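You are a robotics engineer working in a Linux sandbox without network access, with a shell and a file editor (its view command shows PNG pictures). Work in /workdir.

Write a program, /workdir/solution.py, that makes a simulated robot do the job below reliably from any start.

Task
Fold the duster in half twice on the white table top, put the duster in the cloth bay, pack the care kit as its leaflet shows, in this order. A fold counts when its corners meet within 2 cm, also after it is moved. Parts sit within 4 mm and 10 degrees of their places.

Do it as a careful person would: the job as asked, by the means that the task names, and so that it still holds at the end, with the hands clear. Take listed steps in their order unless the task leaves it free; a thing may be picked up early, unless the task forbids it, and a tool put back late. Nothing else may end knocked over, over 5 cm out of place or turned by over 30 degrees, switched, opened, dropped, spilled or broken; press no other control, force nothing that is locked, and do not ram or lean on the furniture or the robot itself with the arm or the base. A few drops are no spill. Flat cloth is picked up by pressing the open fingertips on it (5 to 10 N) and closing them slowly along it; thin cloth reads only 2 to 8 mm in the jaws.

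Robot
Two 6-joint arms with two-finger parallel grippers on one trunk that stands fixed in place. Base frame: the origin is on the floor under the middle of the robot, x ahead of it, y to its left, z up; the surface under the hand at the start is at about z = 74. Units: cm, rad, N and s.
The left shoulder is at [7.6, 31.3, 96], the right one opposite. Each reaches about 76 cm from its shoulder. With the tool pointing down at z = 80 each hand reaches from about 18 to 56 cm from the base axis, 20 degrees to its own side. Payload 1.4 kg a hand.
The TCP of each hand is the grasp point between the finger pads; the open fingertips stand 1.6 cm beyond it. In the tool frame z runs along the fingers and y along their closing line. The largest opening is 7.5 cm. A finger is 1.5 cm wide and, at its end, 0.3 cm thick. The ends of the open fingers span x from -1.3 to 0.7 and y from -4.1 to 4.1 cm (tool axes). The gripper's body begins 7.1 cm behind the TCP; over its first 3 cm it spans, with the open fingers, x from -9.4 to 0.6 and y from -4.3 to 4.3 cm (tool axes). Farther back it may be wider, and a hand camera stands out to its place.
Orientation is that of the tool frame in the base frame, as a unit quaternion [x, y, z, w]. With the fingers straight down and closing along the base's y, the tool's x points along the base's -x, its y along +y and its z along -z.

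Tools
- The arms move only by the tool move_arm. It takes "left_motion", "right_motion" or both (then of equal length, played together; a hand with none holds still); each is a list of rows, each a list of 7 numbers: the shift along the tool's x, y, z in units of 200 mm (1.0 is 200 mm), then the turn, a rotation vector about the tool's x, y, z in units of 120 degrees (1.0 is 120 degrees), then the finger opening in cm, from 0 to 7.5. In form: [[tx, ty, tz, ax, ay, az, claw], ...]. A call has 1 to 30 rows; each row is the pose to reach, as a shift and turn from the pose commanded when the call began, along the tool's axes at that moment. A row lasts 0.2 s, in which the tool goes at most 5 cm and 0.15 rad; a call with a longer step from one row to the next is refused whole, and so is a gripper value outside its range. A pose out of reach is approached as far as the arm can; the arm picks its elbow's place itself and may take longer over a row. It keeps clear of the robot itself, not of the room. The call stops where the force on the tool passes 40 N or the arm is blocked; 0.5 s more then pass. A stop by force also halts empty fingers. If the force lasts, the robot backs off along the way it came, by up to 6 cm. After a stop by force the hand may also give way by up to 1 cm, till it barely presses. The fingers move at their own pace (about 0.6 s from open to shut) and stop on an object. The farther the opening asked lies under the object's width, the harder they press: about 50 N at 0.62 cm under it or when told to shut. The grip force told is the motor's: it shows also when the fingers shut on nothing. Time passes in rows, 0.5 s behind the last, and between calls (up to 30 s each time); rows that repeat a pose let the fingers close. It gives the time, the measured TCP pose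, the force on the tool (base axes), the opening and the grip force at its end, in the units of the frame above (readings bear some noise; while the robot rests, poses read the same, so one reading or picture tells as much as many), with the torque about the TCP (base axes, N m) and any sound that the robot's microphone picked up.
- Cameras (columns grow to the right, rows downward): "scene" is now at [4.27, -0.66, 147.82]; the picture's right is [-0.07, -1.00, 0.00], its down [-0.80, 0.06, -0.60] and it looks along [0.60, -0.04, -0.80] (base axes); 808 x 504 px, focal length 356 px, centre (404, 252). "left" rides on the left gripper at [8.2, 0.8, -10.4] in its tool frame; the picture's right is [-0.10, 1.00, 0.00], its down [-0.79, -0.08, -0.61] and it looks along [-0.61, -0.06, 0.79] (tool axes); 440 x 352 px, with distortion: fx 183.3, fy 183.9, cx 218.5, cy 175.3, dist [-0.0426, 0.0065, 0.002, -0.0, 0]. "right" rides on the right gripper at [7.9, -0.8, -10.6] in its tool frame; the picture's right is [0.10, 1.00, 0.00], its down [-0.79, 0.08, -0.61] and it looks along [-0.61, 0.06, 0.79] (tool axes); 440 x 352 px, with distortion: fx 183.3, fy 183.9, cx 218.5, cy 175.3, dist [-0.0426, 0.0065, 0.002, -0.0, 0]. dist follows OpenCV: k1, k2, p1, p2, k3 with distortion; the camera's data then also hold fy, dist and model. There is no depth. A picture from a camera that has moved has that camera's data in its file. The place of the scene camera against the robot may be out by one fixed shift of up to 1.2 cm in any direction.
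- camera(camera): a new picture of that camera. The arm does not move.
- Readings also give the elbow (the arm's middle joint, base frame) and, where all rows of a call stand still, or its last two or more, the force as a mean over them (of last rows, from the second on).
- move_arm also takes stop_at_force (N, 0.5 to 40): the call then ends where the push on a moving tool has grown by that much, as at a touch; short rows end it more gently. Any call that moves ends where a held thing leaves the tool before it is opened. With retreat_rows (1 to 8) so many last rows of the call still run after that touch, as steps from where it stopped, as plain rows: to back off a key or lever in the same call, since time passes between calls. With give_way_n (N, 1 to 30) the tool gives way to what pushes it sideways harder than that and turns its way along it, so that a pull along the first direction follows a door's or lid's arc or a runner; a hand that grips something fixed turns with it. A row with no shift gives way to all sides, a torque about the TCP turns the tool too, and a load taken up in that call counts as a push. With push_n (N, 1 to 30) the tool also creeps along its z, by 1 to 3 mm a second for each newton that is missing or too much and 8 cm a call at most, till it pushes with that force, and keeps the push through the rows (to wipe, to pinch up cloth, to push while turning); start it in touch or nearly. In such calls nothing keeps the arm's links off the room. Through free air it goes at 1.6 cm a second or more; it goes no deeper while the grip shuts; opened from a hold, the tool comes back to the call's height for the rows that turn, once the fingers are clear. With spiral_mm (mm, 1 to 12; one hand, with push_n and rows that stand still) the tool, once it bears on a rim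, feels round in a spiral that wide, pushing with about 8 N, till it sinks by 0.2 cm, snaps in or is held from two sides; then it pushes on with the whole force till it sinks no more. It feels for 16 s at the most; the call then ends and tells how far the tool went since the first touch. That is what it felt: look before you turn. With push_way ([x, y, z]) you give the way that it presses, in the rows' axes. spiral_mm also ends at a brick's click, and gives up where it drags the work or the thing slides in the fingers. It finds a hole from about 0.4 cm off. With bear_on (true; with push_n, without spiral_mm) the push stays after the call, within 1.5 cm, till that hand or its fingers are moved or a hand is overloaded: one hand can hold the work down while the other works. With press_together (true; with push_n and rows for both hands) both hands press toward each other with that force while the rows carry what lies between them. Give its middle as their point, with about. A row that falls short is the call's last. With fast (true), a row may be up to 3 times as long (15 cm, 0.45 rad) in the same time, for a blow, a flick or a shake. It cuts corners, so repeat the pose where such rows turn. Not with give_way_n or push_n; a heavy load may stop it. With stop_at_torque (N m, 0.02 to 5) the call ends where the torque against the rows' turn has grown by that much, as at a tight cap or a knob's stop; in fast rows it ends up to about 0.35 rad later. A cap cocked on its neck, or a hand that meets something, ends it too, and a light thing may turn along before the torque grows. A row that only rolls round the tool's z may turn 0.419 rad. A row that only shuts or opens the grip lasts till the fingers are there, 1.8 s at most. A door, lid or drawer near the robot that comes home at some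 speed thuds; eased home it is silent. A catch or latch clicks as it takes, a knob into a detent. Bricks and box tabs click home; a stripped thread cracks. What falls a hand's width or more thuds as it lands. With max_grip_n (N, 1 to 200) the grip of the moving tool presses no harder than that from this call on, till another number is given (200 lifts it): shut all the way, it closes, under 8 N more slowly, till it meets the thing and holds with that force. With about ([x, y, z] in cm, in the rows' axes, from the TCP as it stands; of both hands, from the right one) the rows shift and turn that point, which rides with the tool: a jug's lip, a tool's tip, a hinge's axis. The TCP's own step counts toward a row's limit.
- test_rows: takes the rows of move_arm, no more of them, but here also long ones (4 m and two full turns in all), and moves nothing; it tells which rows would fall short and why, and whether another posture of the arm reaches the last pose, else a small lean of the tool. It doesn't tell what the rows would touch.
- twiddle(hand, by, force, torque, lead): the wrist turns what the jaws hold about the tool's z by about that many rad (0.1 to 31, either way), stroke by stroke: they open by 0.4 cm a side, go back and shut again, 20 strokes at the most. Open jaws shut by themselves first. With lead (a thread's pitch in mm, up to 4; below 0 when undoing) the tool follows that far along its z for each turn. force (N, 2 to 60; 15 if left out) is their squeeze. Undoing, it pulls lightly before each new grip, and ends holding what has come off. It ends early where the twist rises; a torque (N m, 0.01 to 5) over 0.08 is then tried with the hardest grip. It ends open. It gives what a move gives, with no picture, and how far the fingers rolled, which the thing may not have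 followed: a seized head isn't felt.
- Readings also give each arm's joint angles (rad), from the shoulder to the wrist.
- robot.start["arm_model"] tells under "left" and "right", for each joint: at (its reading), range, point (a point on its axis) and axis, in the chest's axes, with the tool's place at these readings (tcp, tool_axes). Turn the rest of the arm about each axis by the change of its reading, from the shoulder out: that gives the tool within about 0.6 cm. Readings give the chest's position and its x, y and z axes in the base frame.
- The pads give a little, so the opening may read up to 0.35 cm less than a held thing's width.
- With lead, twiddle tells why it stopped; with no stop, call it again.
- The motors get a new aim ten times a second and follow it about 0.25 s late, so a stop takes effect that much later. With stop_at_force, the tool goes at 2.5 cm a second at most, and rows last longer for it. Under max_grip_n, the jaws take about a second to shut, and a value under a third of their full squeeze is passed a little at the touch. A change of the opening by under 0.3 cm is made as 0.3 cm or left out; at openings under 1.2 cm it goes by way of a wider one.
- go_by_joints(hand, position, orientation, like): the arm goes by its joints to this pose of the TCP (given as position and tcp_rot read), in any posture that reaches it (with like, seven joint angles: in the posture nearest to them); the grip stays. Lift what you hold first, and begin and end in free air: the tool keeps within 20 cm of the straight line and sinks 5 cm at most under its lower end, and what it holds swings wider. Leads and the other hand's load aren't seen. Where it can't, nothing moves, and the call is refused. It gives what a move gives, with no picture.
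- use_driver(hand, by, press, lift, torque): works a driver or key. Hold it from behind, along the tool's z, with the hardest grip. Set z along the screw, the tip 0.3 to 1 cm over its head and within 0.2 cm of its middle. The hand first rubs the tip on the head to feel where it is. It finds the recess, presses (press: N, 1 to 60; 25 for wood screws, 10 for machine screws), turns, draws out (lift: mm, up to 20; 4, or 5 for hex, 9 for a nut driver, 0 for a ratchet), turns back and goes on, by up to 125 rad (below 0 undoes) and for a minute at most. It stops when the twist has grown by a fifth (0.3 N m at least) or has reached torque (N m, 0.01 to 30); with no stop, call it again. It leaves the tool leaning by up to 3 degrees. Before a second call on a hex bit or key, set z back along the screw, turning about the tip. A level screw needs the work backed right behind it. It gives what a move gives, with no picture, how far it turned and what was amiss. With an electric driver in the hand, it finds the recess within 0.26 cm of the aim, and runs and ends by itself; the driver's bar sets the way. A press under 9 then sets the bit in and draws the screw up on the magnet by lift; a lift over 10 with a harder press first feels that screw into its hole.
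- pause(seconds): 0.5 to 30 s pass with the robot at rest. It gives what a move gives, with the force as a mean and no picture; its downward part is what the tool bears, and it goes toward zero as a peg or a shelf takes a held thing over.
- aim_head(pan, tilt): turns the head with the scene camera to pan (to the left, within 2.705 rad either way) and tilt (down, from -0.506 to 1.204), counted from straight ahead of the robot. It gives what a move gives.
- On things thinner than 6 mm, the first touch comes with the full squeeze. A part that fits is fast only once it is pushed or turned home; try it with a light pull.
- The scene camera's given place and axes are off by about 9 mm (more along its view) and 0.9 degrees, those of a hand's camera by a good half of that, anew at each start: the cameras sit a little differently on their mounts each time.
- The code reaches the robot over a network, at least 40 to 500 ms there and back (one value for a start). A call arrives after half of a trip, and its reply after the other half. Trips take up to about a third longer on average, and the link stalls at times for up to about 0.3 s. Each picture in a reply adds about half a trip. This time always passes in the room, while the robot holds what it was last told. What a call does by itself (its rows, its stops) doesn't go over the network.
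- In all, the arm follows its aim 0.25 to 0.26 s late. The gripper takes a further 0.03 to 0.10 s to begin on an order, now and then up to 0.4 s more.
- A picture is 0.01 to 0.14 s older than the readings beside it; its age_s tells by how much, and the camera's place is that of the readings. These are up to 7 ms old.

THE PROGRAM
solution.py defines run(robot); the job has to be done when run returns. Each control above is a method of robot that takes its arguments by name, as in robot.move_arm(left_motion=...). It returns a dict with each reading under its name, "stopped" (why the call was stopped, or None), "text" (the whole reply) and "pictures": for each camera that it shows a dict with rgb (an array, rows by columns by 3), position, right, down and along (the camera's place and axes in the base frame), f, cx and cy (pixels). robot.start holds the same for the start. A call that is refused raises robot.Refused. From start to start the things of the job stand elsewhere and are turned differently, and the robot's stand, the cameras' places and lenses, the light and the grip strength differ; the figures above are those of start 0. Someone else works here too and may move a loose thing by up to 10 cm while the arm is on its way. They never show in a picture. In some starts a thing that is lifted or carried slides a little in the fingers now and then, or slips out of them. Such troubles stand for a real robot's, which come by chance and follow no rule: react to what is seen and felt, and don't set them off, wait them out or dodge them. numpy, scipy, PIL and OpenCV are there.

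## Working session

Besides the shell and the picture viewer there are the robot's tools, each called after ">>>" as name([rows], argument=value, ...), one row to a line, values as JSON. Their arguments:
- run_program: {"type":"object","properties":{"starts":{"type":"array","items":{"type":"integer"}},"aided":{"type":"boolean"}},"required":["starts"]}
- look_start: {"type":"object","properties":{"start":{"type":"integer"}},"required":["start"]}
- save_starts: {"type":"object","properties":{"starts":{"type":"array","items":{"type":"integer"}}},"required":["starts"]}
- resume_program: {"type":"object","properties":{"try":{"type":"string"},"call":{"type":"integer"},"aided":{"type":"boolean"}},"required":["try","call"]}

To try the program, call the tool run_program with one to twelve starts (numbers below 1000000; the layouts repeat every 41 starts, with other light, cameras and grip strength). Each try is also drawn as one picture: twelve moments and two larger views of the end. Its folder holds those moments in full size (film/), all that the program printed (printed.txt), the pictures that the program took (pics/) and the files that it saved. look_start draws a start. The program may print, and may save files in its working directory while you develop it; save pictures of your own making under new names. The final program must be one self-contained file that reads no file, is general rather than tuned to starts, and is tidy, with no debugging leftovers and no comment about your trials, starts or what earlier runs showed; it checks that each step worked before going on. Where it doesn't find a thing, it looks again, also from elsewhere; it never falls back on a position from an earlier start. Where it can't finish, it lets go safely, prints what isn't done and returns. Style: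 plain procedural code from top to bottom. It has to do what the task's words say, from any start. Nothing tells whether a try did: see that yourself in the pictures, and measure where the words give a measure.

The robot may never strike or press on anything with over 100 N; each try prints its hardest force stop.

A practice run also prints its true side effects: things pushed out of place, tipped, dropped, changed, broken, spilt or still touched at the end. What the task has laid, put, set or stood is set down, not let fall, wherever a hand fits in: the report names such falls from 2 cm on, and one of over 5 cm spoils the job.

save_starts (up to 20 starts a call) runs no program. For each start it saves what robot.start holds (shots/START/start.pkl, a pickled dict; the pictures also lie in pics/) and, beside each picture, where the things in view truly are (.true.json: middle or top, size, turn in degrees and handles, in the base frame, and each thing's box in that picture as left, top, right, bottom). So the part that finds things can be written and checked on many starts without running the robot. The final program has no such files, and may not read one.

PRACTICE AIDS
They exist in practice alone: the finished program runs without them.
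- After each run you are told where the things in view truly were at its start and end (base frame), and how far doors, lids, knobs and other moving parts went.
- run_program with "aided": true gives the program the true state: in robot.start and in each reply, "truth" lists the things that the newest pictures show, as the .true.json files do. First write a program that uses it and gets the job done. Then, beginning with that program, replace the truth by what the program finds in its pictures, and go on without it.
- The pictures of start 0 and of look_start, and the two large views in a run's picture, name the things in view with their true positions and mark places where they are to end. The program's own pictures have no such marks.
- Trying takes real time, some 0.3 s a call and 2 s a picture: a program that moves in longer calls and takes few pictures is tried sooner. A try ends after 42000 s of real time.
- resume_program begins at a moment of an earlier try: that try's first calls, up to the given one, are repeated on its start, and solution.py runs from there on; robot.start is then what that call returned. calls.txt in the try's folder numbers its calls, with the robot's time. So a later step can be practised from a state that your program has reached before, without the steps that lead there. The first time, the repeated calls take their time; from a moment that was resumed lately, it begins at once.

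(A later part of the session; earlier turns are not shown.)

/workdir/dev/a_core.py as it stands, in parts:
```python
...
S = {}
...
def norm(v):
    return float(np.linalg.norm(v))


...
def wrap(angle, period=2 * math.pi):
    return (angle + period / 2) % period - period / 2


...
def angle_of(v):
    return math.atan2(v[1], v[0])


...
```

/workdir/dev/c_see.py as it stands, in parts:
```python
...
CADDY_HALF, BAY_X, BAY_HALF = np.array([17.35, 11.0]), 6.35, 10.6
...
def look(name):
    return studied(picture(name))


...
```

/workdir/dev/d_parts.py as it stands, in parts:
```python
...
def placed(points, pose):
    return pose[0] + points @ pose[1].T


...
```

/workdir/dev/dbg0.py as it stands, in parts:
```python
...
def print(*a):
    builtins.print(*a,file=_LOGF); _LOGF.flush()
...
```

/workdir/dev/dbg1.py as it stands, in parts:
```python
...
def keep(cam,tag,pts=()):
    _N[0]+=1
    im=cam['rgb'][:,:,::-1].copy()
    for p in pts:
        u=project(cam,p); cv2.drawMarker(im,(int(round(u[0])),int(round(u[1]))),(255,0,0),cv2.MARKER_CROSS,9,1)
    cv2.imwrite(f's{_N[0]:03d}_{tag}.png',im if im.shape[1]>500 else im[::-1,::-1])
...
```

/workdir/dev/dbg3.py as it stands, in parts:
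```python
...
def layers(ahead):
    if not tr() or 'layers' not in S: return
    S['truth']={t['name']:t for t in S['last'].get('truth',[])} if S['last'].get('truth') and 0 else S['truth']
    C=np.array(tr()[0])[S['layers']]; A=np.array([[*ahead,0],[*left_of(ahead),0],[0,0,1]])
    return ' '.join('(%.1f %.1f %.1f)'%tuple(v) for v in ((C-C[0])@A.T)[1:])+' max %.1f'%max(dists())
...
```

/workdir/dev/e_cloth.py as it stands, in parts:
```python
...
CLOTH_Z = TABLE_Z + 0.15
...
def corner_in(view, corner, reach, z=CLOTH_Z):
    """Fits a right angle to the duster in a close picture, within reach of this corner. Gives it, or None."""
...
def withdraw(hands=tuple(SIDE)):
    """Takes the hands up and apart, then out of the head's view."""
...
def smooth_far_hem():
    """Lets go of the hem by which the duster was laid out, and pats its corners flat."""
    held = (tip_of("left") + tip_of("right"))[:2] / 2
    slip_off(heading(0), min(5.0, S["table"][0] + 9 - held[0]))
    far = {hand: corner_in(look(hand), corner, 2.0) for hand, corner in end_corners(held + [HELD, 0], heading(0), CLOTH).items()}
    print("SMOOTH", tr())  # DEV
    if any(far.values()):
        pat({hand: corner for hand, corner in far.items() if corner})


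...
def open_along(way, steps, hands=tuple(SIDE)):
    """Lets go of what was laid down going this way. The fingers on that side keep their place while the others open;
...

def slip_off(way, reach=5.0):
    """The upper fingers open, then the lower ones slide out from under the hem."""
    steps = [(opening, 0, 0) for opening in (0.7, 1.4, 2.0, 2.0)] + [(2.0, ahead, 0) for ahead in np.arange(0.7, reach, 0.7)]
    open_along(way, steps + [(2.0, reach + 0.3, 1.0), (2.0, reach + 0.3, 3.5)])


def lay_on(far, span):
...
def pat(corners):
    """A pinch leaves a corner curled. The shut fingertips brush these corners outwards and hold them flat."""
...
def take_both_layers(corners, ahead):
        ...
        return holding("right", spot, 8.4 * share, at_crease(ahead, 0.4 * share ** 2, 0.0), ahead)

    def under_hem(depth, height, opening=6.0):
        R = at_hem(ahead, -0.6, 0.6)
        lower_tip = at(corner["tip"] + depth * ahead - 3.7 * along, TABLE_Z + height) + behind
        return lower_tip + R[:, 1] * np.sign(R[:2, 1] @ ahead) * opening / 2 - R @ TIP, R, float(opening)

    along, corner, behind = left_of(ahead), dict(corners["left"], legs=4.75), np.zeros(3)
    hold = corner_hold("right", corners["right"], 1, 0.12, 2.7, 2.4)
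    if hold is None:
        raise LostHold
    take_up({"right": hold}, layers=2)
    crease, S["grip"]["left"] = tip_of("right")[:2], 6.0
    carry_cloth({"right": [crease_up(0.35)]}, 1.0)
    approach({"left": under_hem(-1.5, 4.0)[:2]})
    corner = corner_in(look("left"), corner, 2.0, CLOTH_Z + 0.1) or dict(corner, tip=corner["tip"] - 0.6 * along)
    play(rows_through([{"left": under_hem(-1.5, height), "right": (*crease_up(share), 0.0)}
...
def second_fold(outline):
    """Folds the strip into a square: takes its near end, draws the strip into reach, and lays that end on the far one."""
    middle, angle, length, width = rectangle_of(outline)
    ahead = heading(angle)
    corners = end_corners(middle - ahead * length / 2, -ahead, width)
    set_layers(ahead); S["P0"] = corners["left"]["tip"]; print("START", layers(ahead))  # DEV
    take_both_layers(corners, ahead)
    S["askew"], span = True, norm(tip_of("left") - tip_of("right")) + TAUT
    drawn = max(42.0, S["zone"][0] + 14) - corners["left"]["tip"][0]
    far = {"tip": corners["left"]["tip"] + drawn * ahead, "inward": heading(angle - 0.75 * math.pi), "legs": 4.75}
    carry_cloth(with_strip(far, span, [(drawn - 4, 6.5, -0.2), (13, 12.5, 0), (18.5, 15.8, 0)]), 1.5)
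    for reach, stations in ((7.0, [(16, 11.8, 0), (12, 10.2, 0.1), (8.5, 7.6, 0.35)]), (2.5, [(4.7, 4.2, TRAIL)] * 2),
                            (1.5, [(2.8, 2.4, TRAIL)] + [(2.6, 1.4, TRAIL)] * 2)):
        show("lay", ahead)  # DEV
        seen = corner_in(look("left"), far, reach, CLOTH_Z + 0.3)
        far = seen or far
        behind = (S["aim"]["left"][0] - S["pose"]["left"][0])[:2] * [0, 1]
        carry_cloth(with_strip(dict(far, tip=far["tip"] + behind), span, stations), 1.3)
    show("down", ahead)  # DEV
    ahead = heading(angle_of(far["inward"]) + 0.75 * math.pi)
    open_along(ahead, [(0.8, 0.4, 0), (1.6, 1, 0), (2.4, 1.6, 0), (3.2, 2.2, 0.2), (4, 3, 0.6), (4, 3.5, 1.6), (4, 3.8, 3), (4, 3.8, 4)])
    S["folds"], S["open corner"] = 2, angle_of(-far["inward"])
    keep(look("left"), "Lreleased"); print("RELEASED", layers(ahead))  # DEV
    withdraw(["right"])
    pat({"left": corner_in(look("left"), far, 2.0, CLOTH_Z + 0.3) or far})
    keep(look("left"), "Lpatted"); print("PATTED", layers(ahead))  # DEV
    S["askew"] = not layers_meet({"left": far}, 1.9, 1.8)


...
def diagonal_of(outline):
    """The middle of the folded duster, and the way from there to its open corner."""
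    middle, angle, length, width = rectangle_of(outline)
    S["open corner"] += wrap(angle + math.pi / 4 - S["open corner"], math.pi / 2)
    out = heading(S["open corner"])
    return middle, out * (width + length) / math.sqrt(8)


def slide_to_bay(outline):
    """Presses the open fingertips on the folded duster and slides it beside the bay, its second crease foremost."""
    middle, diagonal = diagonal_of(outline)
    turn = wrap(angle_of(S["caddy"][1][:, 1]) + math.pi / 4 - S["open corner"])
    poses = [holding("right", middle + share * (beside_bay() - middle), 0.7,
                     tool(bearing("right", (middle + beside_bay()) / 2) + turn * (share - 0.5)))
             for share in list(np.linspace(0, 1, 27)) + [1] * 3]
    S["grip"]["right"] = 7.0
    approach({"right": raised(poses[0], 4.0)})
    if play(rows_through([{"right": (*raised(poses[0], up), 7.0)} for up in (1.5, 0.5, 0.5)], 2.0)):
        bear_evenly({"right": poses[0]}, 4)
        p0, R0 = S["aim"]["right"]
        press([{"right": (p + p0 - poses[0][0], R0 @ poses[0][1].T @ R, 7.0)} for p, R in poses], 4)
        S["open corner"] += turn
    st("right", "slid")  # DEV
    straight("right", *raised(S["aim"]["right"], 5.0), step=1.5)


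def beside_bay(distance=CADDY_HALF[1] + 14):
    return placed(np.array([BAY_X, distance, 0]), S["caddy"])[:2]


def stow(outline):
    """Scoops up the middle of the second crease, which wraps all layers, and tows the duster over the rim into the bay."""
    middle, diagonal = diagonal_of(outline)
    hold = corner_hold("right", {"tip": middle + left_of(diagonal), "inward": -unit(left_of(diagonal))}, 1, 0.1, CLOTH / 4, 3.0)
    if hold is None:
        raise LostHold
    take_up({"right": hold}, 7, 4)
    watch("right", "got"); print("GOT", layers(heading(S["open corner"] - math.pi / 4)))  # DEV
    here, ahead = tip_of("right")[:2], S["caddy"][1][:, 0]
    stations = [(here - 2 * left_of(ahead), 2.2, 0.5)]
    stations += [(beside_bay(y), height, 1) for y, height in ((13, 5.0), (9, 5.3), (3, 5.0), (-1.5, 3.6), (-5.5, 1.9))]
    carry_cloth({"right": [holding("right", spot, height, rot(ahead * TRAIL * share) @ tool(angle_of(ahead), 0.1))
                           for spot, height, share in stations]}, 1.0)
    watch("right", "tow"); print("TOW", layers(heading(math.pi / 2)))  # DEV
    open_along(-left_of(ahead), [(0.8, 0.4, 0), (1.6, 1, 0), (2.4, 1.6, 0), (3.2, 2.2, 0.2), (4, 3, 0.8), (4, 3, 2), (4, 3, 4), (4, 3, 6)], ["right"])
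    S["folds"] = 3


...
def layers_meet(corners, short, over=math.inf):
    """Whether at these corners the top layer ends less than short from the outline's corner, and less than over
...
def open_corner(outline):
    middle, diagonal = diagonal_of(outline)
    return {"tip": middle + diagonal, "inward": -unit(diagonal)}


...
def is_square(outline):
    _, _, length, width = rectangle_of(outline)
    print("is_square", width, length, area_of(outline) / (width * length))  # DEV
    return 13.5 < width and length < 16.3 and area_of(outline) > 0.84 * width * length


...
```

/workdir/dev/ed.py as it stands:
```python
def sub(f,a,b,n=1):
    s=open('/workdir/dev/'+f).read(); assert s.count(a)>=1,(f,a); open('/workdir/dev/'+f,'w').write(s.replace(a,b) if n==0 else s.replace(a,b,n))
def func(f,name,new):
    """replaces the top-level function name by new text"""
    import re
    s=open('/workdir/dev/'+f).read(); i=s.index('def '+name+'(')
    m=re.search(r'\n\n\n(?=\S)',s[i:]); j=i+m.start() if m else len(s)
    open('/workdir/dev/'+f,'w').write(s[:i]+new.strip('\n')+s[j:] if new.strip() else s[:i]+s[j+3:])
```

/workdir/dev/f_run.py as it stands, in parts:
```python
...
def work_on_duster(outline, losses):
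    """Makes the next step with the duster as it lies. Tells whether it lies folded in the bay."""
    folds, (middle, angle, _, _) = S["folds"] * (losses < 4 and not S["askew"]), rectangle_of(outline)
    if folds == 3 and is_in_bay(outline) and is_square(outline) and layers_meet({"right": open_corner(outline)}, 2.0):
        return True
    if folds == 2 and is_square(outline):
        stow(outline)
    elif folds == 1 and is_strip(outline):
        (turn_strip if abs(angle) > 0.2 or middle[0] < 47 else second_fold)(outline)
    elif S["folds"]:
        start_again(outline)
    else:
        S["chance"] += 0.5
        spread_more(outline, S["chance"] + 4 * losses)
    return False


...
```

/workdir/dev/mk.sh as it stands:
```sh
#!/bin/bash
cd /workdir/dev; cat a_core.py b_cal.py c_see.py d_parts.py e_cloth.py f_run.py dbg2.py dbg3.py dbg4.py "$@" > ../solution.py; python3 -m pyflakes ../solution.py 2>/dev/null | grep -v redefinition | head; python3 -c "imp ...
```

```bash
cd /workdir/dev && cat > /tmp/e.py <<'EOF'
from ed import *
func('e_cloth.py','slip_off','''
def slip_off(way, reach=5.0):
    """The fingers open a little as they go on, so that the hem unrolls between them and slides out."""
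    steps = [(0.7, 0.6, 0)] + [(1.5, ahead, 0) for ahead in np.arange(1.4, reach, 0.67)]
    open_along(way, steps + [(1.5, reach + 0.3, 1.0), (1.5, reach + 0.3, 3.5)])
''')
sub('e_cloth.py','''    S["folds"], S["open corner"] = 2, angle_of(-far["inward"])
    keep(look("left"), "Lreleased"); print("RELEASED", layers(ahead))  # DEV
    withdraw(["right"])
    pat({"left": corner_in(look("left"), far, 2.0, CLOTH_Z + 0.3) or far})
    keep(look("left"), "Lpatted"); print("PATTED", layers(ahead))  # DEV
    S["askew"] = not layers_meet({"left": far}, 1.9, 1.8)
''','''    S.update({"folds": 2, "askew": False, "open corner": angle_of(-far["inward"])})
    keep(look("left"), "Lreleased"); print("RELEASED", layers(ahead))  # DEV
''')
sub('e_cloth.py','1, 0.12, 2.7, 2.4)','1, 0.12, 2.7, 2.6)')
sub('e_cloth.py','''def slide_to_bay(outline):''','''def beside_bay(distance=CADDY_HALF[1] + 14):
    return placed(np.array([BAY_X, distance, 0]), S["caddy"])[:2]


def turn_to_bay():
    """How far the folded duster has to turn for its second crease to face the bay."""
    return wrap(angle_of(S["caddy"][1][:, 1]) + math.pi / 4 - S["open corner"])


def is_beside_bay(outline):
    middle, _ = diagonal_of(outline)
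    return norm(middle - beside_bay()) < 2.5 and abs(turn_to_bay()) < 0.25


def slide_to_bay(outline):''')
sub('e_cloth.py','''    turn = wrap(angle_of(S["caddy"][1][:, 1]) + math.pi / 4 - S["open corner"])
    poses''','''    turn = turn_to_bay()
    poses''')
sub('e_cloth.py','''def beside_bay(distance=CADDY_HALF[1] + 14):
    return placed(np.array([BAY_X, distance, 0]), S["caddy"])[:2]


def stow''','''def stow''')
sub('f_run.py','''    if folds == 2 and is_square(outline):
        stow(outline)
''','''    if folds == 2 and is_square(outline) and is_beside_bay(outline):
        stow(outline)
    elif folds == 2 and is_square(outline) and layers_meet({"left": open_corner(outline)}, 2.1):
        slide_to_bay(outline)
''')
EOF
PYTHONPATH=. python3 /tmp/e.py; sed -n 1,340p d_parts.py
```

```text
# ---------------------------------------------------------------- what stands where

SEEN = 0.3


def find_table(view):
    """The middle of the table top: its outline is tried round about the caddy and the duster."""
    spots = grid(S["caddy"][0][:2] + [0, 18], S["caddy"][0][:2] + [26, 46], 0.5)
    return best_pose(TABLE, [view], spots, TABLE_Z, [np.eye(3)])[1][0][:2]


def block(low, high):
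    """An obstacle (pose, half sizes, is round) that is square to the base frame."""
    low, high = np.array(low, float), np.array(high, float)
    return ((low + high) / 2, np.eye(3)), (high - low) / 2, False


def obstacles(without=()):
    """Everything that a hand has to keep off, by name."""
    x, y = S["table"]
    things = {name: (pose, PARTS[name]["size"] / 2, PARTS[name]["round"]) for name, pose in S["parts"].items()}
    things["caddy"] = (raised(S["caddy"], 1.55), np.append(CADDY_HALF, 1.55), False)
    things["bay"] = (chain(S["caddy"], (np.array([BAY_X, 0, 2.0]), np.eye(3))), np.array([11.0, 11.0, 2.0]), False)
    things["plate"] = block((-20, -PLATE[1], 78), PLATE - [0.5, 0, 0.5])
    things["leaflet"] = block((x + 8, y - 54, 70), (x + 34, y + 1, 101))
    things["next table"] = block((0, y + 61, 70), (x + 40, y + 120, 78))
    if S["duster"] is not None:
        things["duster"] = S["duster"]
    return {name: thing for name, thing in things.items() if name not in without}


def distances(points, thing):
    (p, R), half, is_round = thing
    q = (points - p) @ R
    over = np.abs(q) - half
    if is_round:
        over = np.stack([np.hypot(q[..., 0], q[..., 1]) - half[0], over[..., 2]], -1)
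    return np.linalg.norm(np.maximum(over, 0), axis=-1) + np.minimum(over.max(-1), 0)


def clearance(points, things):
    return min(float(distances(points, thing).min()) for thing in things.values())


def hand_points(opening):
    """Points on the fingers, the gripper's body and its camera, in tool axes."""
    body = [[-4.4 + 5 * math.cos(a), 5 * math.sin(a), z] for a in np.arange(10) * math.pi / 5
            for z in (-7.1, -10.0, -14.0, -18.0)]
    rail = [[x, y, -7.1] for x in (0.6, -2.0, -4.5, -7.0) for y in np.linspace(-7, 7, 7)]
    camera = [[8.6 + x, y, -11.4 + z] for x in (-1.7, 1.7) for y in (-2.2, 0, 2.2) for z in (-1.7, 1.7)]
    return np.vstack([finger_points(opening, 1), finger_points(opening, -1), body, rail, camera, [[4.0, 0, -11.0]]])


def placed(points, pose):
    return pose[0] + points @ pose[1].T


def table_spots(step, border):
    x, y = S["table"]
    return grid((max(x - 34 + border, 17), y - 59 + border), (x + 34 - border, y + 59 - border), step)


def is_upright(pose):
    return pose[1][2, 2] > 0.95


def search_part(name, views, near=None, stands=False):
    """Looks for the part in these pictures wherever nothing else is known to be. Gives its support and pose."""
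    spots = table_spots(0.5, 1.5)
    if near is not None:
        spots = spots[np.linalg.norm(spots - near[:2], axis=1) < 6]
    places = np.column_stack([spots, np.full(len(spots), TABLE_Z + 1)])
    things = obstacles((name, "duster", "plate", "caddy", "bay"))
    free = np.min([distances(places, thing) - 2 * (key == "leaflet") for key, thing in things.items()], 0) > 0.3
    x, y, _ = ((places - S["caddy"][0]) @ S["caddy"][1]).T
    on_caddy = (np.abs(x) < CADDY_HALF[0]) & (np.abs(y) < CADDY_HALF[1])
    levels = [(TABLE_Z, ~on_caddy)]
    if not stands:
        levels += [(TABLE_Z + FOAM_Z, on_caddy & (x < BAY_X - BAY_HALF)), (TABLE_Z + 0.9, on_caddy & (x > BAY_X - BAY_HALF))]
    found = [(0.0, None)]
    for level, there in levels:
        for fallen in (False,) if stands else (False, True):
            if (free & there).any():
                score, pose = find_part(name, views, spots[free & there], level, fallen)
                found.append((score - 0.04 * fallen - 0.1 * (level > TABLE_Z), pose))
    print("search", name, len(views), *["%.2f %s" % (a, b[0].round(1)) for a, b in found if b and a > 0.2], S["truth"].get(TN[name], {}).get("centre"))  # DEV
    return max(found, key=lambda pair: pair[0])


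def overviews(spot, hand=None):
    """Two pictures of the spot by a hand's camera, from well above everything and from either side."""
    hand, views = hand or ("left" if spot[1] > -5 else "right"), []
    park(other_hand(hand))
    for side in (-0.4, 0.4):
        reach = np.clip(norm(spot[:2] - BASE[hand][:2]) - 4, 24, 42)
        p = at(BASE[hand][:2] + reach * heading(bearing(hand, spot) - side / 2), 93.0)
        p[0] = max(p[0], 27.0)
        here = S["aim"][hand]
        travel({hand: [with_room(hand, raised(here, max(0.0, 93 - here[0][2]))),
                       (p, tool(bearing(hand, spot) + side, 0.1 if reach > 30 else -0.1))]})
        views.append(look(hand))
    return views


def locate(name):
    """Finds a part that is not where it was thought to be: from the head, then from close by with a hand's camera."""
    last = S["parts"].pop(name, None)
    park("left", "right")
    views = [look("scene")]
    middle = at(S["table"] + [-10, 25], TABLE_Z)
    spots = [None, S.pop("lost at", middle if last is None else last[0]), middle, middle - [0, 35, 0],
             middle + [-14, 12, 0], S["caddy"][0], middle + [22, 10, 0]]
    for spot in spots:
        if spot is not None:
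            views += overviews(spot)
        score, pose = search_part(name, views)
        if score > 0.25:
            close = overviews(pose[0])
            score, pose = search_part(name, views[:1] + close, pose[0])
            if score > 0.42:
                S["parts"][name] = pose
                return
            views += close
    raise Failed(f"the part '{name}' is not to be found")


def check_parts():
    """Looks whether the loose parts still stand where they were, and finds those again that have been moved."""
    view = look("scene")
    for name, (p, R) in list(S["parts"].items()):
        places = np.column_stack([grid(p[:2] - 1.2, p[:2] + 1.2, 0.3), np.full(81, p[2])])
        score = float(support(PARTS[name], [view], places, R).max())
        before, at_the_time = S["shown"].get(name, (0.0, p))
        S["shown"][name] = (score, p)
        if name not in S["packed"] and score < 0.4 * before and norm(p - at_the_time) < 0.5:
            print("moved?", name, score, before)  # DEV
            del S["shown"][name]
            locate(name)


# ---------------------------------------------------------------- planning a part's move

GRIP_HEIGHT = {"pot": 5.2, "tin": 4.65, "bottle": 6.2, "cork": 6.0, **{stick: 5.7 for stick in STICKS}}


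def grasp_of(name, pitch, crosswise):
    """The tool's pose in the part's frame, and how wide the part is between the fingers.
    At full stretch only the fingertips take it."""
    size, R = PARTS[name]["size"], tool(math.pi / 2 * crosswise, pitch)
    short = 0.22 * size[crosswise] * (pitch > 1.0)
    pad = at(-short * heading(math.pi / 2 * crosswise), GRIP_HEIGHT[name] - 1.0 - size[2] / 2)
    return (pad - R @ [-0.3, 0, 1.0], R), size[1 - crosswise]


def variants(name, pose):
    """The poses in which the part looks the same."""
    count = 24 if PARTS[name]["round"] else 2 if name == "cork" else 4
    ends = [pose] if PARTS[name]["round"] or is_upright(pose) else [pose, (pose[0], pose[1] @ rot([math.pi, 0, 0]))]
    return [turned(end, 2 * math.pi * k / count) for end in ends for k in range(count)]


def tool_on(pose, grasp):
    """The tool's pose for this grasp of a part at pose, with the fingertips kept off the table."""
    held_at = chain(pose, grasp)
    return raised(held_at, max(0.0, TABLE_Z + 0.35 - placed(finger_points(2, 1), held_at)[:, 2].min()))


def behind_plate(held_at, point):
    """Whether the robot's plate hides the point from the camera of a hand at this pose."""
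    eye = placed(np.array([8.0, 0, -10.5]), held_at)
    x, y, _ = eye + (point - eye) * (eye[2] - PLATE[2]) / (eye[2] - point[2])
    return eye[2] > PLATE[2] and x < PLATE[0] + 1.2 and abs(y) < PLATE[1]


def easiest(hand, options, grasp, opening, things, limit=math.inf):
    """Of (cost, part's pose) options the cheapest at which the hand can hold the part, clear of everything."""
    ranked = []
    for cost, pose in options:
        held_at = tool_on(pose, grasp)
        q = motor_joints(hand, *held_at)
        spare = min((q - LOW).min(), (HIGH - q).min())
        if spare > 0.04 and abs(held_at[1][2, 1]) < 0.15:
            ranked.append((cost + 0.25 * abs(q[5]) + 0.3 * abs(q[4]) + 2 * max(0.0, 0.3 - spare), pose, held_at))
    best, points = None, hand_points(opening)
    for cost, pose, held_at in sorted(ranked, key=lambda entry: entry[0]):
        if cost >= limit:
            break
        cloud = placed(points, held_at)
        room = min(clearance(cloud, things), cloud[:, 2].min() - TABLE_Z + 0.5)
        cost += 0.8 * max(0.0, 1.5 - room)
        cost += 0.4 * behind_plate(held_at, pose[0] - 2 * UP)
        if room > 0.3 and cost < limit and has_room(hand, held_at):
            best, limit = (cost, pose), cost
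    return best


def plan_move(hand, name, goals, pitches, without=()):
    """The best way for a hand to take the part and set it at one of the (cost, pose) goals, or None."""
    things, best = obstacles((name, "duster", *without)), None
    starts = [(0.0, pose) for pose in variants(name, S["parts"][name])]
    if PARTS[name]["round"] and is_upright(starts[0][1]):
        starts.append((0.0, (starts[0][1][0], rot([0, 0, bearing(hand, starts[0][1][0])]))))
    for pitch in sorted(np.radians(pitches), key=abs):
        for crosswise in (0, 1) if name == "cork" else (0,):
            grasp, width = grasp_of(name, pitch, crosswise)
            limit = (best["cost"] if best else math.inf) - abs(pitch)
            start = easiest(hand, starts, grasp, min(width + 2.0, OPEN), things, limit)
            goal = start and easiest(hand, goals, grasp, width + 0.8, things, limit - start[0])
            if goal:
                best = {"hand": hand, "name": name, "cost": abs(pitch) + start[0] + goal[0], "grasp": grasp,
                        "width": width, "start": start[1], "goal": goal[1], "pitch": pitch}
    return best


def standing_places(name, hand, wanted, allowed):
    """(cost, pose) for standing the part on free table at one of the allowed spots, cheaper near wanted."""
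    spots = table_spots(2.0, 5.5)
    spots = spots[allowed(spots) & (spots[:, 0] > 27) & (np.linalg.norm(spots - BASE[hand][:2], axis=1) < 56)]
    places = np.column_stack([spots, np.full(len(spots), TABLE_Z + 2)])
    room = np.min([distances(places, thing) for thing in obstacles((name,)).values()], 0) - PARTS[name]["size"][0] / 2
    costs = np.where(room > 2.5, 0.06 * np.linalg.norm(spots - wanted, axis=1) + 0.3 * np.maximum(0, 6 - room), np.inf)
    order = [i for i in np.argsort(costs) if np.isfinite(costs[i])]
    z = TABLE_Z + PARTS[name]["size"][2] / 2
    return [(costs[i], (at(spots[i], z), rot([0, 0, bearing(hand, spots[i]) + turn])))
            for i in order[:10] + order[10::12] for turn in (0, 0.75, -0.75, math.pi / 2, -math.pi / 2)]


# ---------------------------------------------------------------- moving a part

def way_over(hand, goal, load=None):
    """The hand's way to goal: empty over the top of everything, with a load (its points) as low as is safe."""
    points, things = hand_points(S["grip"][hand]), obstacles()
    points = points if load is None else np.vstack([points, load])
    ends = (S["aim"][hand], goal)
    for level in np.arange(TABLE_Z + (13 if load is None else 2.5), TABLE_Z + 15, 1.5):
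        way = [raised(pose, max(0.0, level - placed(points, pose)[:, 2].min())) for pose in ends]
        way[1:1] = [(at([30, pose[0][1]], pose[0][2]), pose[1]) for pose in way
                    if pose[0][0] < 29 and abs(pose[0][1]) < 48 and norm(goal[0][:2] - ends[0][0][:2]) > 6]
        frames = frames_along({hand: way}, 2.0)[len(frames_along({hand: way[:1]}, 2.0)):]
        if all(clearance(placed(points, frame[hand][:2]), things) > 1.4 for frame in frames):
            break
    return [raised(ends[0], 1.0), with_room(hand, way[0]), *way[1:-1], with_room(hand, way[-1]), goal]


def go_over(hand, goal, load=None):
    return travel({hand: way_over(hand, goal, load)})


def settle(hand, goal, step=2.0):
    """Moves to goal and takes up once what the soft joints leave between the command and the pose."""
    whole = straight(hand, *goal, step=step)
    behind = goal[0] - S["pose"][hand][0]
    if whole and 0.12 < norm(behind) < 1.0:
        whole = straight(hand, goal[0] + behind, goal[1])
    return whole


def closer_look(name, view, pose, radius):
    """The part's pose in a hand's picture if it still rests the same way near pose, or is hidden there; else None."""
    shape = PARTS[name]
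    if behind_plate(view["tool"], pose[0]):
        return pose
    turns = [0.0] if shape["round"] and is_upright(pose) else np.arange(-0.3, 0.31, 0.15)
    score, found = best_pose(shape, [view], grid(pose[0][:2] - radius, pose[0][:2] + radius, 0.2), pose[0][2],
                             [rot([0, 0, turn]) @ pose[1] for turn in turns], shaded=True)
    keep(view, name + "_look", shapes=[(shape, found)] if found else [])  # DEV
    print("look", name, "%.2f" % score, found and found[0] - pose[0], S["truth"].get(TN[name], {}).get("centre"))  # DEV
    return found if score > SEEN else None


def take(plan):
    """Grips the part as planned. Gives its pose in the tool's frame, or None if it was not there or not gripped."""
    hand, name, grasp, pose = plan["hand"], plan["name"], plan["grasp"], plan["start"]
    S["grip"][hand] = min(plan["width"] + 2.0, OPEN)
    top = placed(PARTS[name]["edges"][0], pose)[:, 2].max()
    above = top + 1.0 - placed(finger_points(2, 1), tool_on(pose, grasp))[:, 2].min()
    if not go_over(hand, raised(tool_on(pose, grasp), above)):
        return None
    for radius, height in ((1.6, above), (0.6, 0.0)):
        seen = closer_look(name, look(hand), pose, radius)
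        if seen is None:
            straight(hand, *raised(S["aim"][hand], above - height))
            return None
        pose = S["parts"][name] = seen
        goal = tool_on(pose, grasp)
        if height and norm(goal[0][:2] - S["pose"][hand][0][:2]) > 0.3:
            straight(hand, *raised(goal, height))
        if (height or norm(goal[0] - S["pose"][hand][0]) > 0.15) and not settle(hand, goal):
            straight(hand, *raised(S["aim"][hand], above))
            return None
    set_grip([hand], [plan["width"] + 0.8, plan["width"] + 0.3, 0.0, 0.0])
    st(hand, "gripped")  # DEV
    if not holds(plan):
        let_go_of(plan)
        return None
    view = look(hand)
    return in_hand(plan, view, centred(name, chain(inverse(view["tool"]), pose)))


def centred(name, held):
    """The part's pose in the tool's frame once the pads have centred and squared it."""
    p, R = held
    closing = R[1] * [1, 1, 0] if PARTS[name]["round"] else np.round(R[1])
    return p * [1, 0, 1], rot(np.cross(R @ unit(closing), [0, 1, 0])) @ R


def holds(plan):
    return abs(gap(plan["hand"]) - plan["width"]) < 0.7


def let_go_of(plan, by=1.6):
    """Opens the fingers and lifts them clear of the part."""
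    hand = plan["hand"]
    set_grip([hand], [min(plan["width"] + extra, OPEN) for extra in (0.3, by, by)])
    travel({hand: [raised(S["aim"][hand], 4.0 if plan["name"] != "bottle" else 8.0)]}, step=2.0)


def in_hand(plan, view, held):
    """The part's pose in the tool's frame as this picture shows it; it can slide or swing between the pads."""
    shape, down = PARTS[plan["name"]], -view["tool"][1][2] * [1, 0, 1]
    views = [dict(unhidden(view, placed(held[0], view["tool"])), pose=S["fix"][plan["hand"]]["mount"])]
    slides = np.array([down * slide + [x, 0, 0] for x, slide in grid((-0.15, 0.0), (0.15, 1.8), 0.15)])
    best = (float(support(shape, views, held[0][None], held[1], shaded=True)[0]) + 0.08, held)
    for swing in (0.0, -0.06, 0.06, -0.13, 0.13, -0.22, 0.22):
        p, R = chain((TIP / 2, rot([0, swing, 0])), (held[0] - TIP / 2, held[1]))
        scores = support(shape, views, p + slides, R, shaded=True) - 0.1 * np.linalg.norm(slides, axis=1)
        p, R = fit_pose(shape, views, (p + slides[scores.argmax()], R), [0.06, 0.02, 0.1, 0, 0.02, 0.005], (2, 1.5))
        score = support(shape, views, p[None], R, shaded=True)[0] - 0.12 * norm(p - held[0]) - 0.6 * abs(swing)
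        best = max(best, (float(score), (p, R)), key=lambda pair: pair[0])
    print("in hand", "%.2f" % best[0], held[0], best[1][0] - held[0], np.degrees(rotvec(best[1][1] @ held[1].T)))  # DEV
    return best[1]


def carry(plan, held, goal):
    """Carries the part till it is at the pose goal. Tells whether it is still in the hand."""
    hand, name = plan["hand"], plan["name"]
    S["parts"].pop(name, None)
    load = placed(PARTS[name]["edges"][0][::4], held)
```

```bash
cd /workdir/dev && sed -n 340,670p d_parts.py
```

```text
    load = placed(PARTS[name]["edges"][0][::4], held)
    for _ in range(2):
        if go_over(hand, chain(goal, inverse(held)), load) and holds(plan):
            return True
        if not holds(plan):
            break
    S["lost at"] = S["pose"][hand][0]
    return False


def stand(plan, held):
    """Carries the part to its goal on the table and sets it down."""
    hand, name, goal = plan["hand"], plan["name"], plan["goal"]
    if not carry(plan, held, raised(goal, 2.0)):
        return False
    held = in_hand(plan, look(hand), held)
    travel({hand: [chain(raised(goal, height), inverse(held)) for height in (1.0, 0.4, 0.0, -0.3)]}, step=1.0)
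    st(hand, "stood")  # DEV
    S["parts"][name] = (at(chain(S["pose"][hand], held)[0], goal[0][2]), goal[1])
    let_go_of(plan)
    return True


def shift_part(hand, name, wanted, allowed):
    """Stands the part elsewhere, first moving a part that is in the way. Tells whether there was a way to try."""
    pitches = (-45, -30, -15, 0, 10, 20, 30, 40, 48, 53, 57, 58.5, 63)
    goals = standing_places(name, hand, wanted, allowed)
    plan = plan_move(hand, name, goals, pitches)
    loose = [other for other in S["parts"] if other != name and other not in S["packed"]]
    unhindered = plan or plan_move(hand, name, goals, pitches, loose)
    if plan is None and unhindered:
        cloud, spot = placed(hand_points(OPEN), tool_on(unhindered["start"], unhindered["grasp"])), S["parts"][name][0]
        for other in sorted(loose, key=lambda other: distances(cloud, obstacles()[other]).min())[:3]:
            goals = standing_places(other, hand, S["table"] + [-15, 48], lambda spots: (
                np.linalg.norm(spots[:, None] - cloud[::8, :2], axis=2).min(1) > 8) & (spots[:, 1] > spot[1]))
            plan = plan or plan_move(hand, other, goals, pitches)
    if plan is None:
        return False
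    if hand == "left" and S["aim"]["right"][0][1] > -25 or hand == "right" and S["aim"]["left"][0][1] < 45:
        park(other_hand(hand))
    print("shift", hand, plan["name"], "pitch %.0f cost %.2f" % (np.degrees(plan["pitch"]), plan["cost"]), plan["start"][0], plan["goal"][0])  # DEV
    held = take(plan)
    if held is None or not stand(plan, held):
        put_back(plan, held) if held is not None and holds(plan) else locate(plan["name"])
    return True


# ---------------------------------------------------------------- packing

POCKET_PITCHES = (0, 5, 10, 15, 20, -8, -15)
LAST_BIT = 1.05


def pocket_pose(name):
    x, y = ROUND_POCKETS[name][:2] if name in ROUND_POCKETS else (FRONT_ROW_X, S["stick pockets"].get(name, 0.0))
    seat = np.array([x, y, FLOOR_Z + PARTS[name]["size"][2] / 2])
    return chain(S["caddy"], (seat, rot([0, 0, math.pi / 2])))


def pocket_goals(name):
    """The part's poses in its pocket; for want of room it may be let go to slide down the last bit by itself."""
    return [(0.5 * short, raised(pose, short)) for pose in variants(name, pocket_pose(name))
            for short in ((0.0, LAST_BIT) if name in STICKS else (0.0,))]


def pockets_in_reach(shift):
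    """Whether, with the caddy shifted so, the right hand could set each part in next to the earlier ones."""
    actual = {key: S[key] for key in ("caddy", "parts")}
    S.update(caddy=(S["caddy"][0] + at(shift, 0), S["caddy"][1]), parts={})
    for name in PARTS:
        grasps = (grasp_of(name, pitch, crosswise) for pitch in np.radians(POCKET_PITCHES)
                  for crosswise in ((0, 1) if name == "cork" else (0,)))
        if not any(easiest("right", pocket_goals(name), grasp, width + 0.8, obstacles()) for grasp, width in grasps):
            print("pocket out of reach", name, shift)  # DEV
            break
        S["parts"][name] = pocket_pose(name)
    all_in = len(S["parts"]) == len(PARTS)
    S.update(actual)
    return all_in


def locate_caddy():
    """Finds the caddy anew; the packed parts have gone along with it."""
    park("right")
    views = [look("scene")]
    score, pose = find_caddy(views)
    if score < SEEN or norm(pose[0] - S["caddy"][0]) > 0.5:
        spot = (S["caddy"] if score < SEEN else pose)[0]
        score, pose = find_caddy(views + overviews(spot, "right"))
        if score < SEEN:
            raise Failed("the caddy is not to be found")
        S["caddy"] = pose
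        S["parts"].update({name: pocket_pose(name) for name in S["packed"]})
    print("caddy", score, pose[0], np.degrees(rotvec(pose[1])[2]), S["truth"].get("care kit caddy", {}).get("centre"))  # DEV


def push_caddy(wall, towards, yaw, pitch, distance):
    """Pushes on a point of the caddy's wall with both open fingertips; wall, towards and yaw are in its frame."""
    R, way = S["caddy"][1] @ tool(yaw, pitch), S["caddy"][1] @ at(heading(towards), 0)
    fingers = finger_points(OPEN, 1)[:16] @ R.T
    touch = placed(at(wall, 1.4), S["caddy"]) - way * (fingers @ way).max() - UP * fingers[:, 2].min()
    S["grip"]["right"] = OPEN
    if go_over("right", (touch - 1.2 * way + UP * 4, R)):
        straight("right", touch - 1.2 * way, step=1.5)
        straight("right", touch + way * distance, step=0.6)
        behind = float((S["aim"]["right"][0] - S["pose"]["right"][0]) @ way)
        straight("right", touch + way * (distance + min(behind + 0.2, 2.2)), step=0.4, rest=1)
        st("right", "pushed")  # DEV
        straight("right", S["pose"]["right"][0] - 1.3 * way, step=1.0)
    locate_caddy()


def slide_caddy_sideways(y):
    for _ in range(3):
        by = y - S["caddy"][0][1]
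        if abs(by) > 1.2:
            side = math.copysign(1, by)
            push_caddy((0, -side * CADDY_HALF[1]), side * math.pi / 2, -math.pi / 2, 0.0 if by > 0 else 0.6, abs(by))


def bring_pockets_in_reach():
    """Where the front pockets lie too close to the robot, pushes the empty caddy a little way off."""
    shifts = [(0, 0), (1.5, 0), (3, 0)] + [(3, -aside) for aside in (2.5, 5, 7.5, 10, 12.5)]
    ahead, aside = next((shift for shift in shifts if pockets_in_reach(np.array(shift) - [0.7, 0])), shifts[-1])
    print("shift caddy", ahead, aside)  # DEV
    slide_caddy_sideways(S["caddy"][0][1] + aside)
    if ahead:
        push_caddy((BAY_X + BAY_HALF, 0), 0.0, 0.0, 0.6, ahead)


def read_labels(views):
    """Which stick belongs in which pocket, from the colours of the labels in front of the pockets."""
    spots = placed(np.array([[LABEL_X, y, FOAM_Z] for y in STICK_POCKETS_Y]), S["caddy"])
    votes = np.zeros((4, 4))
    for view in views:
        pixels = project(view, spots)
        votes += [sample(likeness(view, stick), pixels) * sample(view["free"], pixels, 0) for stick in STICKS]
    print("labels", votes)  # DEV
    return {STICKS[i]: STICK_POCKETS_Y[j] for i, j in zip(*linear_sum_assignment(-votes))}


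def leaving_out(view, clouds):
    """The same picture without what these clouds of points cover."""
    covered = np.zeros_like(view["free"])
    for points in clouds:
        ahead = points[(points - view["pose"][0]) @ view["pose"][1][:, 2] > 1.0]
        if len(ahead):
            cv2.fillPoly(covered, [cv2.convexHull(np.int32(project(view, ahead) + 0.5))], 1)
    return dict(view, free=view["free"] * (1 - cv2.dilate(covered, np.ones((7, 7), np.uint8))))


def above_foam(name):
    return upper_part(PARTS[name], FOAM_Z - FLOOR_Z - PARTS[name]["size"][2] / 2 - 0.1)


def packed_clouds():
    return [placed(above_foam(name)["edges"][0], S["parts"][name]) for name in S["packed"]]


def unhidden(view, point):
    """The same picture without the packed parts that stand nearer to the camera than this point."""
    eye = view["pose"][0][:2]
    return leaving_out(view, [cloud for cloud in packed_clouds() if norm(cloud.mean(0)[:2] - eye) < norm(point[:2] - eye) - 1])


def caddy_from(view):
    """The caddy's pose as this close picture shows it, or None if it is no longer there."""
    pose = fit_pose(CADDY, [view], S["caddy"], [0.5, 0.5, 0.2, 0.004, 0.004, 0.015], (7, 4, 2, 1.5))
    score = support(CADDY, [view], pose[0][None], pose[1], shaded=True)[0]
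    print("caddy_from %.2f" % score)  # DEV
    return pose if score > 0.2 else None


def height_in_pocket(name, view):
    """How far above its seat the picture shows the part in its pocket, or None if it is not there."""
    view = unhidden(view, pocket_pose(name)[0])
    p, R = chain(caddy_from(leaving_out(view, packed_clouds())) or S["caddy"], chain(inverse(S["caddy"]), pocket_pose(name)))
    heights = np.arange(-0.3, 3.0, 0.15)
    scores = np.max([support(above_foam(name), [view], p + [x, y, 0] + heights[:, None] * UP, R, shaded=True)
                     for x, y in grid((-0.1, -0.1), (0.1, 0.1), 0.1)], 0) - 0.05 * np.maximum(heights - 0.3, 0)
    print("in pocket", name, "%.2f at %.2f" % (scores.max(), heights[scores.argmax()]), "low %.2f" % scores[:6].max())  # DEV
    keep(view, name + "_in", shapes=[(above_foam(name), (p + heights[scores.argmax()] * UP, R))])  # DEV
    return heights[scores.argmax()] if scores.max() > 0.15 else None


# The way of a part's lowest corner into the pocket's corner: two shifts, the height over the foam, the share of tilt.
ENTRY = [(-0.25, -0.25, 0.7, 1), (-0.25, -0.25, 0.3, 1), (-0.25, -0.25, 0.0, 1), (-0.25, -0.25, -0.3, 1), (-0.25, -0.25, -0.5, 1),
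         (0.0, -0.25, -0.55, 1), (0.3, -0.25, -0.55, 1), (0.6, -0.2, -0.55, 1), (0.45, 0.1, -0.6, 1),
         (0.35, 0.4, -0.6, 1), (0.3, 0.65, -0.65, 1), (0.3, 0.45, -0.8, 0.9), (0.3, 0.3, -1.0, 0.7),
         (0.2, 0.2, -1.2, 0.45), (0.1, 0.1, -1.4, 0.2), (0, 0, -1.6, 0), (0, 0, -1.6, 0)]


def entry_way(name, goal, lean):
    """The part's poses on the way into the pocket: tilted towards lean, its low corner is guided by the walls."""
    size = PARTS[name]["size"]
    corner = at(lean * size[:2] * (0.35 if PARTS[name]["round"] else 0.5), -size[2] / 2)
    tilt = np.cross(UP, at(lean * np.maximum(0.28 / size[:2], 0.05), 0))
    return [chain(goal, (corner + at(lean * [a, b], FOAM_Z - FLOOR_Z + height) - rot(tilt * share) @ corner,
                         rot(tilt * share))) for a, b, height, share in ENTRY]


def leans_for(plan, held, goal):
    """The sides towards which the hand has room to tilt the part, the best first."""
    hand, things, ranked = plan["hand"], obstacles((plan["name"],)), []
    for lean in np.array([(1, 1), (-1, -1), (1, -1), (-1, 1)]):
        way = [chain(pose, inverse(held)) for pose in entry_way(plan["name"], goal, lean)[::3]]
        room = min(clearance(placed(hand_points(plan["width"]), pose), things) for pose in way)
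        if room > 0.2 and min(margin(hand, *pose) for pose in way) > 0.02 and accepted({hand: way[1:4]}):
            ranked.append((-min(room, 1.0), len(ranked), lean))
    print("leans", ranked)  # DEV
    return [lean for _, _, lean in sorted(ranked)] or [np.zeros(2)]


def line_up(plan, held, seat, lean):
    """Brings the part to the start of its way in by the hand's camera. Gives the tool's way and the part's hold."""
    hand, name = plan["hand"], plan["name"]
    held = in_hand(plan, look(hand), held)
    for _ in range(4):
        view = look(hand)
        caddy = caddy_from(leaving_out(view, packed_clouds() + [placed(PARTS[name]["edges"][0], chain(view["tool"], held))]))
        if caddy is None:
            return None, held
        way = [chain(pose, inverse(held)) for pose in entry_way(name, chain(caddy, seat), lean)]
        off = np.append(way[0][0] - view["tool"][0], rotvec(way[0][1] @ view["tool"][1].T))
        keep(view, name + "_servo", shapes=[(CADDY, caddy), (PARTS[name], chain(view["tool"], held))], k=2)  # DEV
        T = S["truth"]  # DEV
        if TN[name] in T and "care kit caddy" in T:  # DEV
            print("servo", name, off[:3], np.degrees(off[3:]), "caddy", caddy[0] - S["caddy"][0], "err", np.array(T[TN[name]]["centre"]) - T["care kit caddy"]["centre"] + [0, 0, 1.7] - chain(view["tool"], held)[0] + caddy[0], T["care kit caddy"]["centre"])  # DEV
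        if norm(off[:3] * [1, 1, 0.5]) < 0.18 and norm(off[3:]) < 0.025:
            break
        straight(hand, *nudged(S["aim"][hand], off))
    return way, held


def insert(plan, held):
    """Carries the part over its pocket and sets it in. Tells whether it is in; if not, it may still be held."""
    hand, name, depth = plan["hand"], plan["name"], FOAM_Z - FLOOR_Z
    goal = (pocket_pose(name)[0], plan["goal"][1])
    seat, rest = chain(inverse(S["caddy"]), goal), LAST_BIT - (plan["goal"][0] - goal[0])[2]
    if not carry(plan, held, raised(goal, depth + 1.6)):
        return False
    for lean in (leans_for(plan, held, goal) * 6)[:6]:
        way, held = line_up(plan, held, seat, lean)
        if way is None:
            break
        lag = 0.5 * (S["aim"][hand][0] - S["pose"][hand][0])
        play(rows_through([{hand: (p + lag, R, 0.0)} for p, R in way[1:]]))
        above = S["pose"][hand][0][2] - way[-1][0][2]
        st(hand, "entered %s %.2f" % (lean, above))  # DEV
        if holds(plan) and above < 0.7:
            if rest > 0.5:
                straight(hand, *raised(S["aim"][hand], -rest - 0.45), step=0.5, rest=1)
                st(hand, "home %.2f" % (S["pose"][hand][0][2] - way[-1][0][2] + rest))  # DEV
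            let_go_of(plan, 0.9)
            return True
        if not holds(plan):
            S["lost at"] = S["pose"][hand][0]
            break
        straight(hand, *raised(way[-1], 3.2))
    return False


def put_back(plan, held):
    """Stands a part that could not be brought to its goal on free table."""
    hand, name = plan["hand"], plan["name"]
    goals = standing_places(name, hand, S["pose"][hand][0][:2], lambda spots: spots[:, 1] > S["caddy"][0][1])
    choice = easiest(hand, goals, plan["grasp"], plan["width"] + 0.8, obstacles((name,)))
    if choice is None or not stand(dict(plan, goal=choice[1]), held):
        if holds(plan):
            raise Failed(f"there is no way to set the part '{name}' down")
        locate(name)


def handy(spots):
    """Which of these spots the right hand reaches with its fingers straight down."""
    return (np.linalg.norm(spots - BASE["right"][:2], axis=1) < 46) & (spots[:, 1] > S["caddy"][0][1])


def pack(name):
    """Gets the part into its pocket; the left hand first passes it over where the right one cannot reach it."""
    relay = np.array([max(30.0, S["table"][0] - 27), -8.0])
    for _ in range(10):
        park("left")
        if S["aim"]["right"][0][1] > S["caddy"][0][1] + 12:
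            park("right")
        check_parts()
        if name not in S["parts"]:
            locate(name)
        plan = plan_move("right", name, pocket_goals(name), POCKET_PITCHES)
        if plan is None:
            hands = ("left", "right") if S["parts"][name][0][1] > 3 else ("right", "left")
            if not any(shift_part(hand, name, relay - [0, 8 * (hand == "right")], handy) for hand in hands):
                locate(name)
            continue
        print("insert", name, "pitch %.0f cost %.2f" % (np.degrees(plan["pitch"]), plan["cost"]), plan["start"][0], np.degrees(angle_of(-chain(plan["goal"], plan["grasp"])[1][:, 0])).round(), plan["goal"][0][2] - pocket_pose(name)[0][2])  # DEV
        held = take(plan)
        if held is not None and insert(plan, held):
            height = height_in_pocket(name, look("right"))
            if height is None:
                heights = [height_in_pocket(name, view) for view in overviews(pocket_pose(name)[0], "right")]
                height = min((height for height in heights if height is not None), default=None)
            S["parts"][name] = raised(pocket_pose(name), height or 0.0)
            if height is not None and height < 0.7:
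                S["parts"][name] = pocket_pose(name)
                S["packed"].append(name)
                return
            if height is None:
                locate(name)
        elif held is not None and holds(plan):
            put_back(plan, held)
            locate_caddy()
        else:
            locate(name)
    raise Failed(f"the part '{name}' is not in its pocket")


def survey_things(views):
    """Finds the caddy, the table and the parts in the survey's pictures."""
    views = [studied(view) for view in views]
    score, S["caddy"] = find_caddy([view for view in views if view["name"] != "left"])
    if score < SEEN:
        raise Failed("the caddy is not to be found")
    S.update(table=find_table(views[0]), parts={}, packed=[], shown={}, duster=None)
    S["stick pockets"] = read_labels([view for view in views if view["name"] == "right"])
    print("caddy", score, S["caddy"][0], "table", S["table"], S["stick pockets"])  # DEV
    for name in PARTS:
        score, pose = search_part(name, [view for view in views if view["name"] != "right"], stands=True)
        if score > SEEN:
            S["parts"][name] = pose
        if score < 0.45:
            attempt(f"finding the part '{name}'", locate, name)
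```

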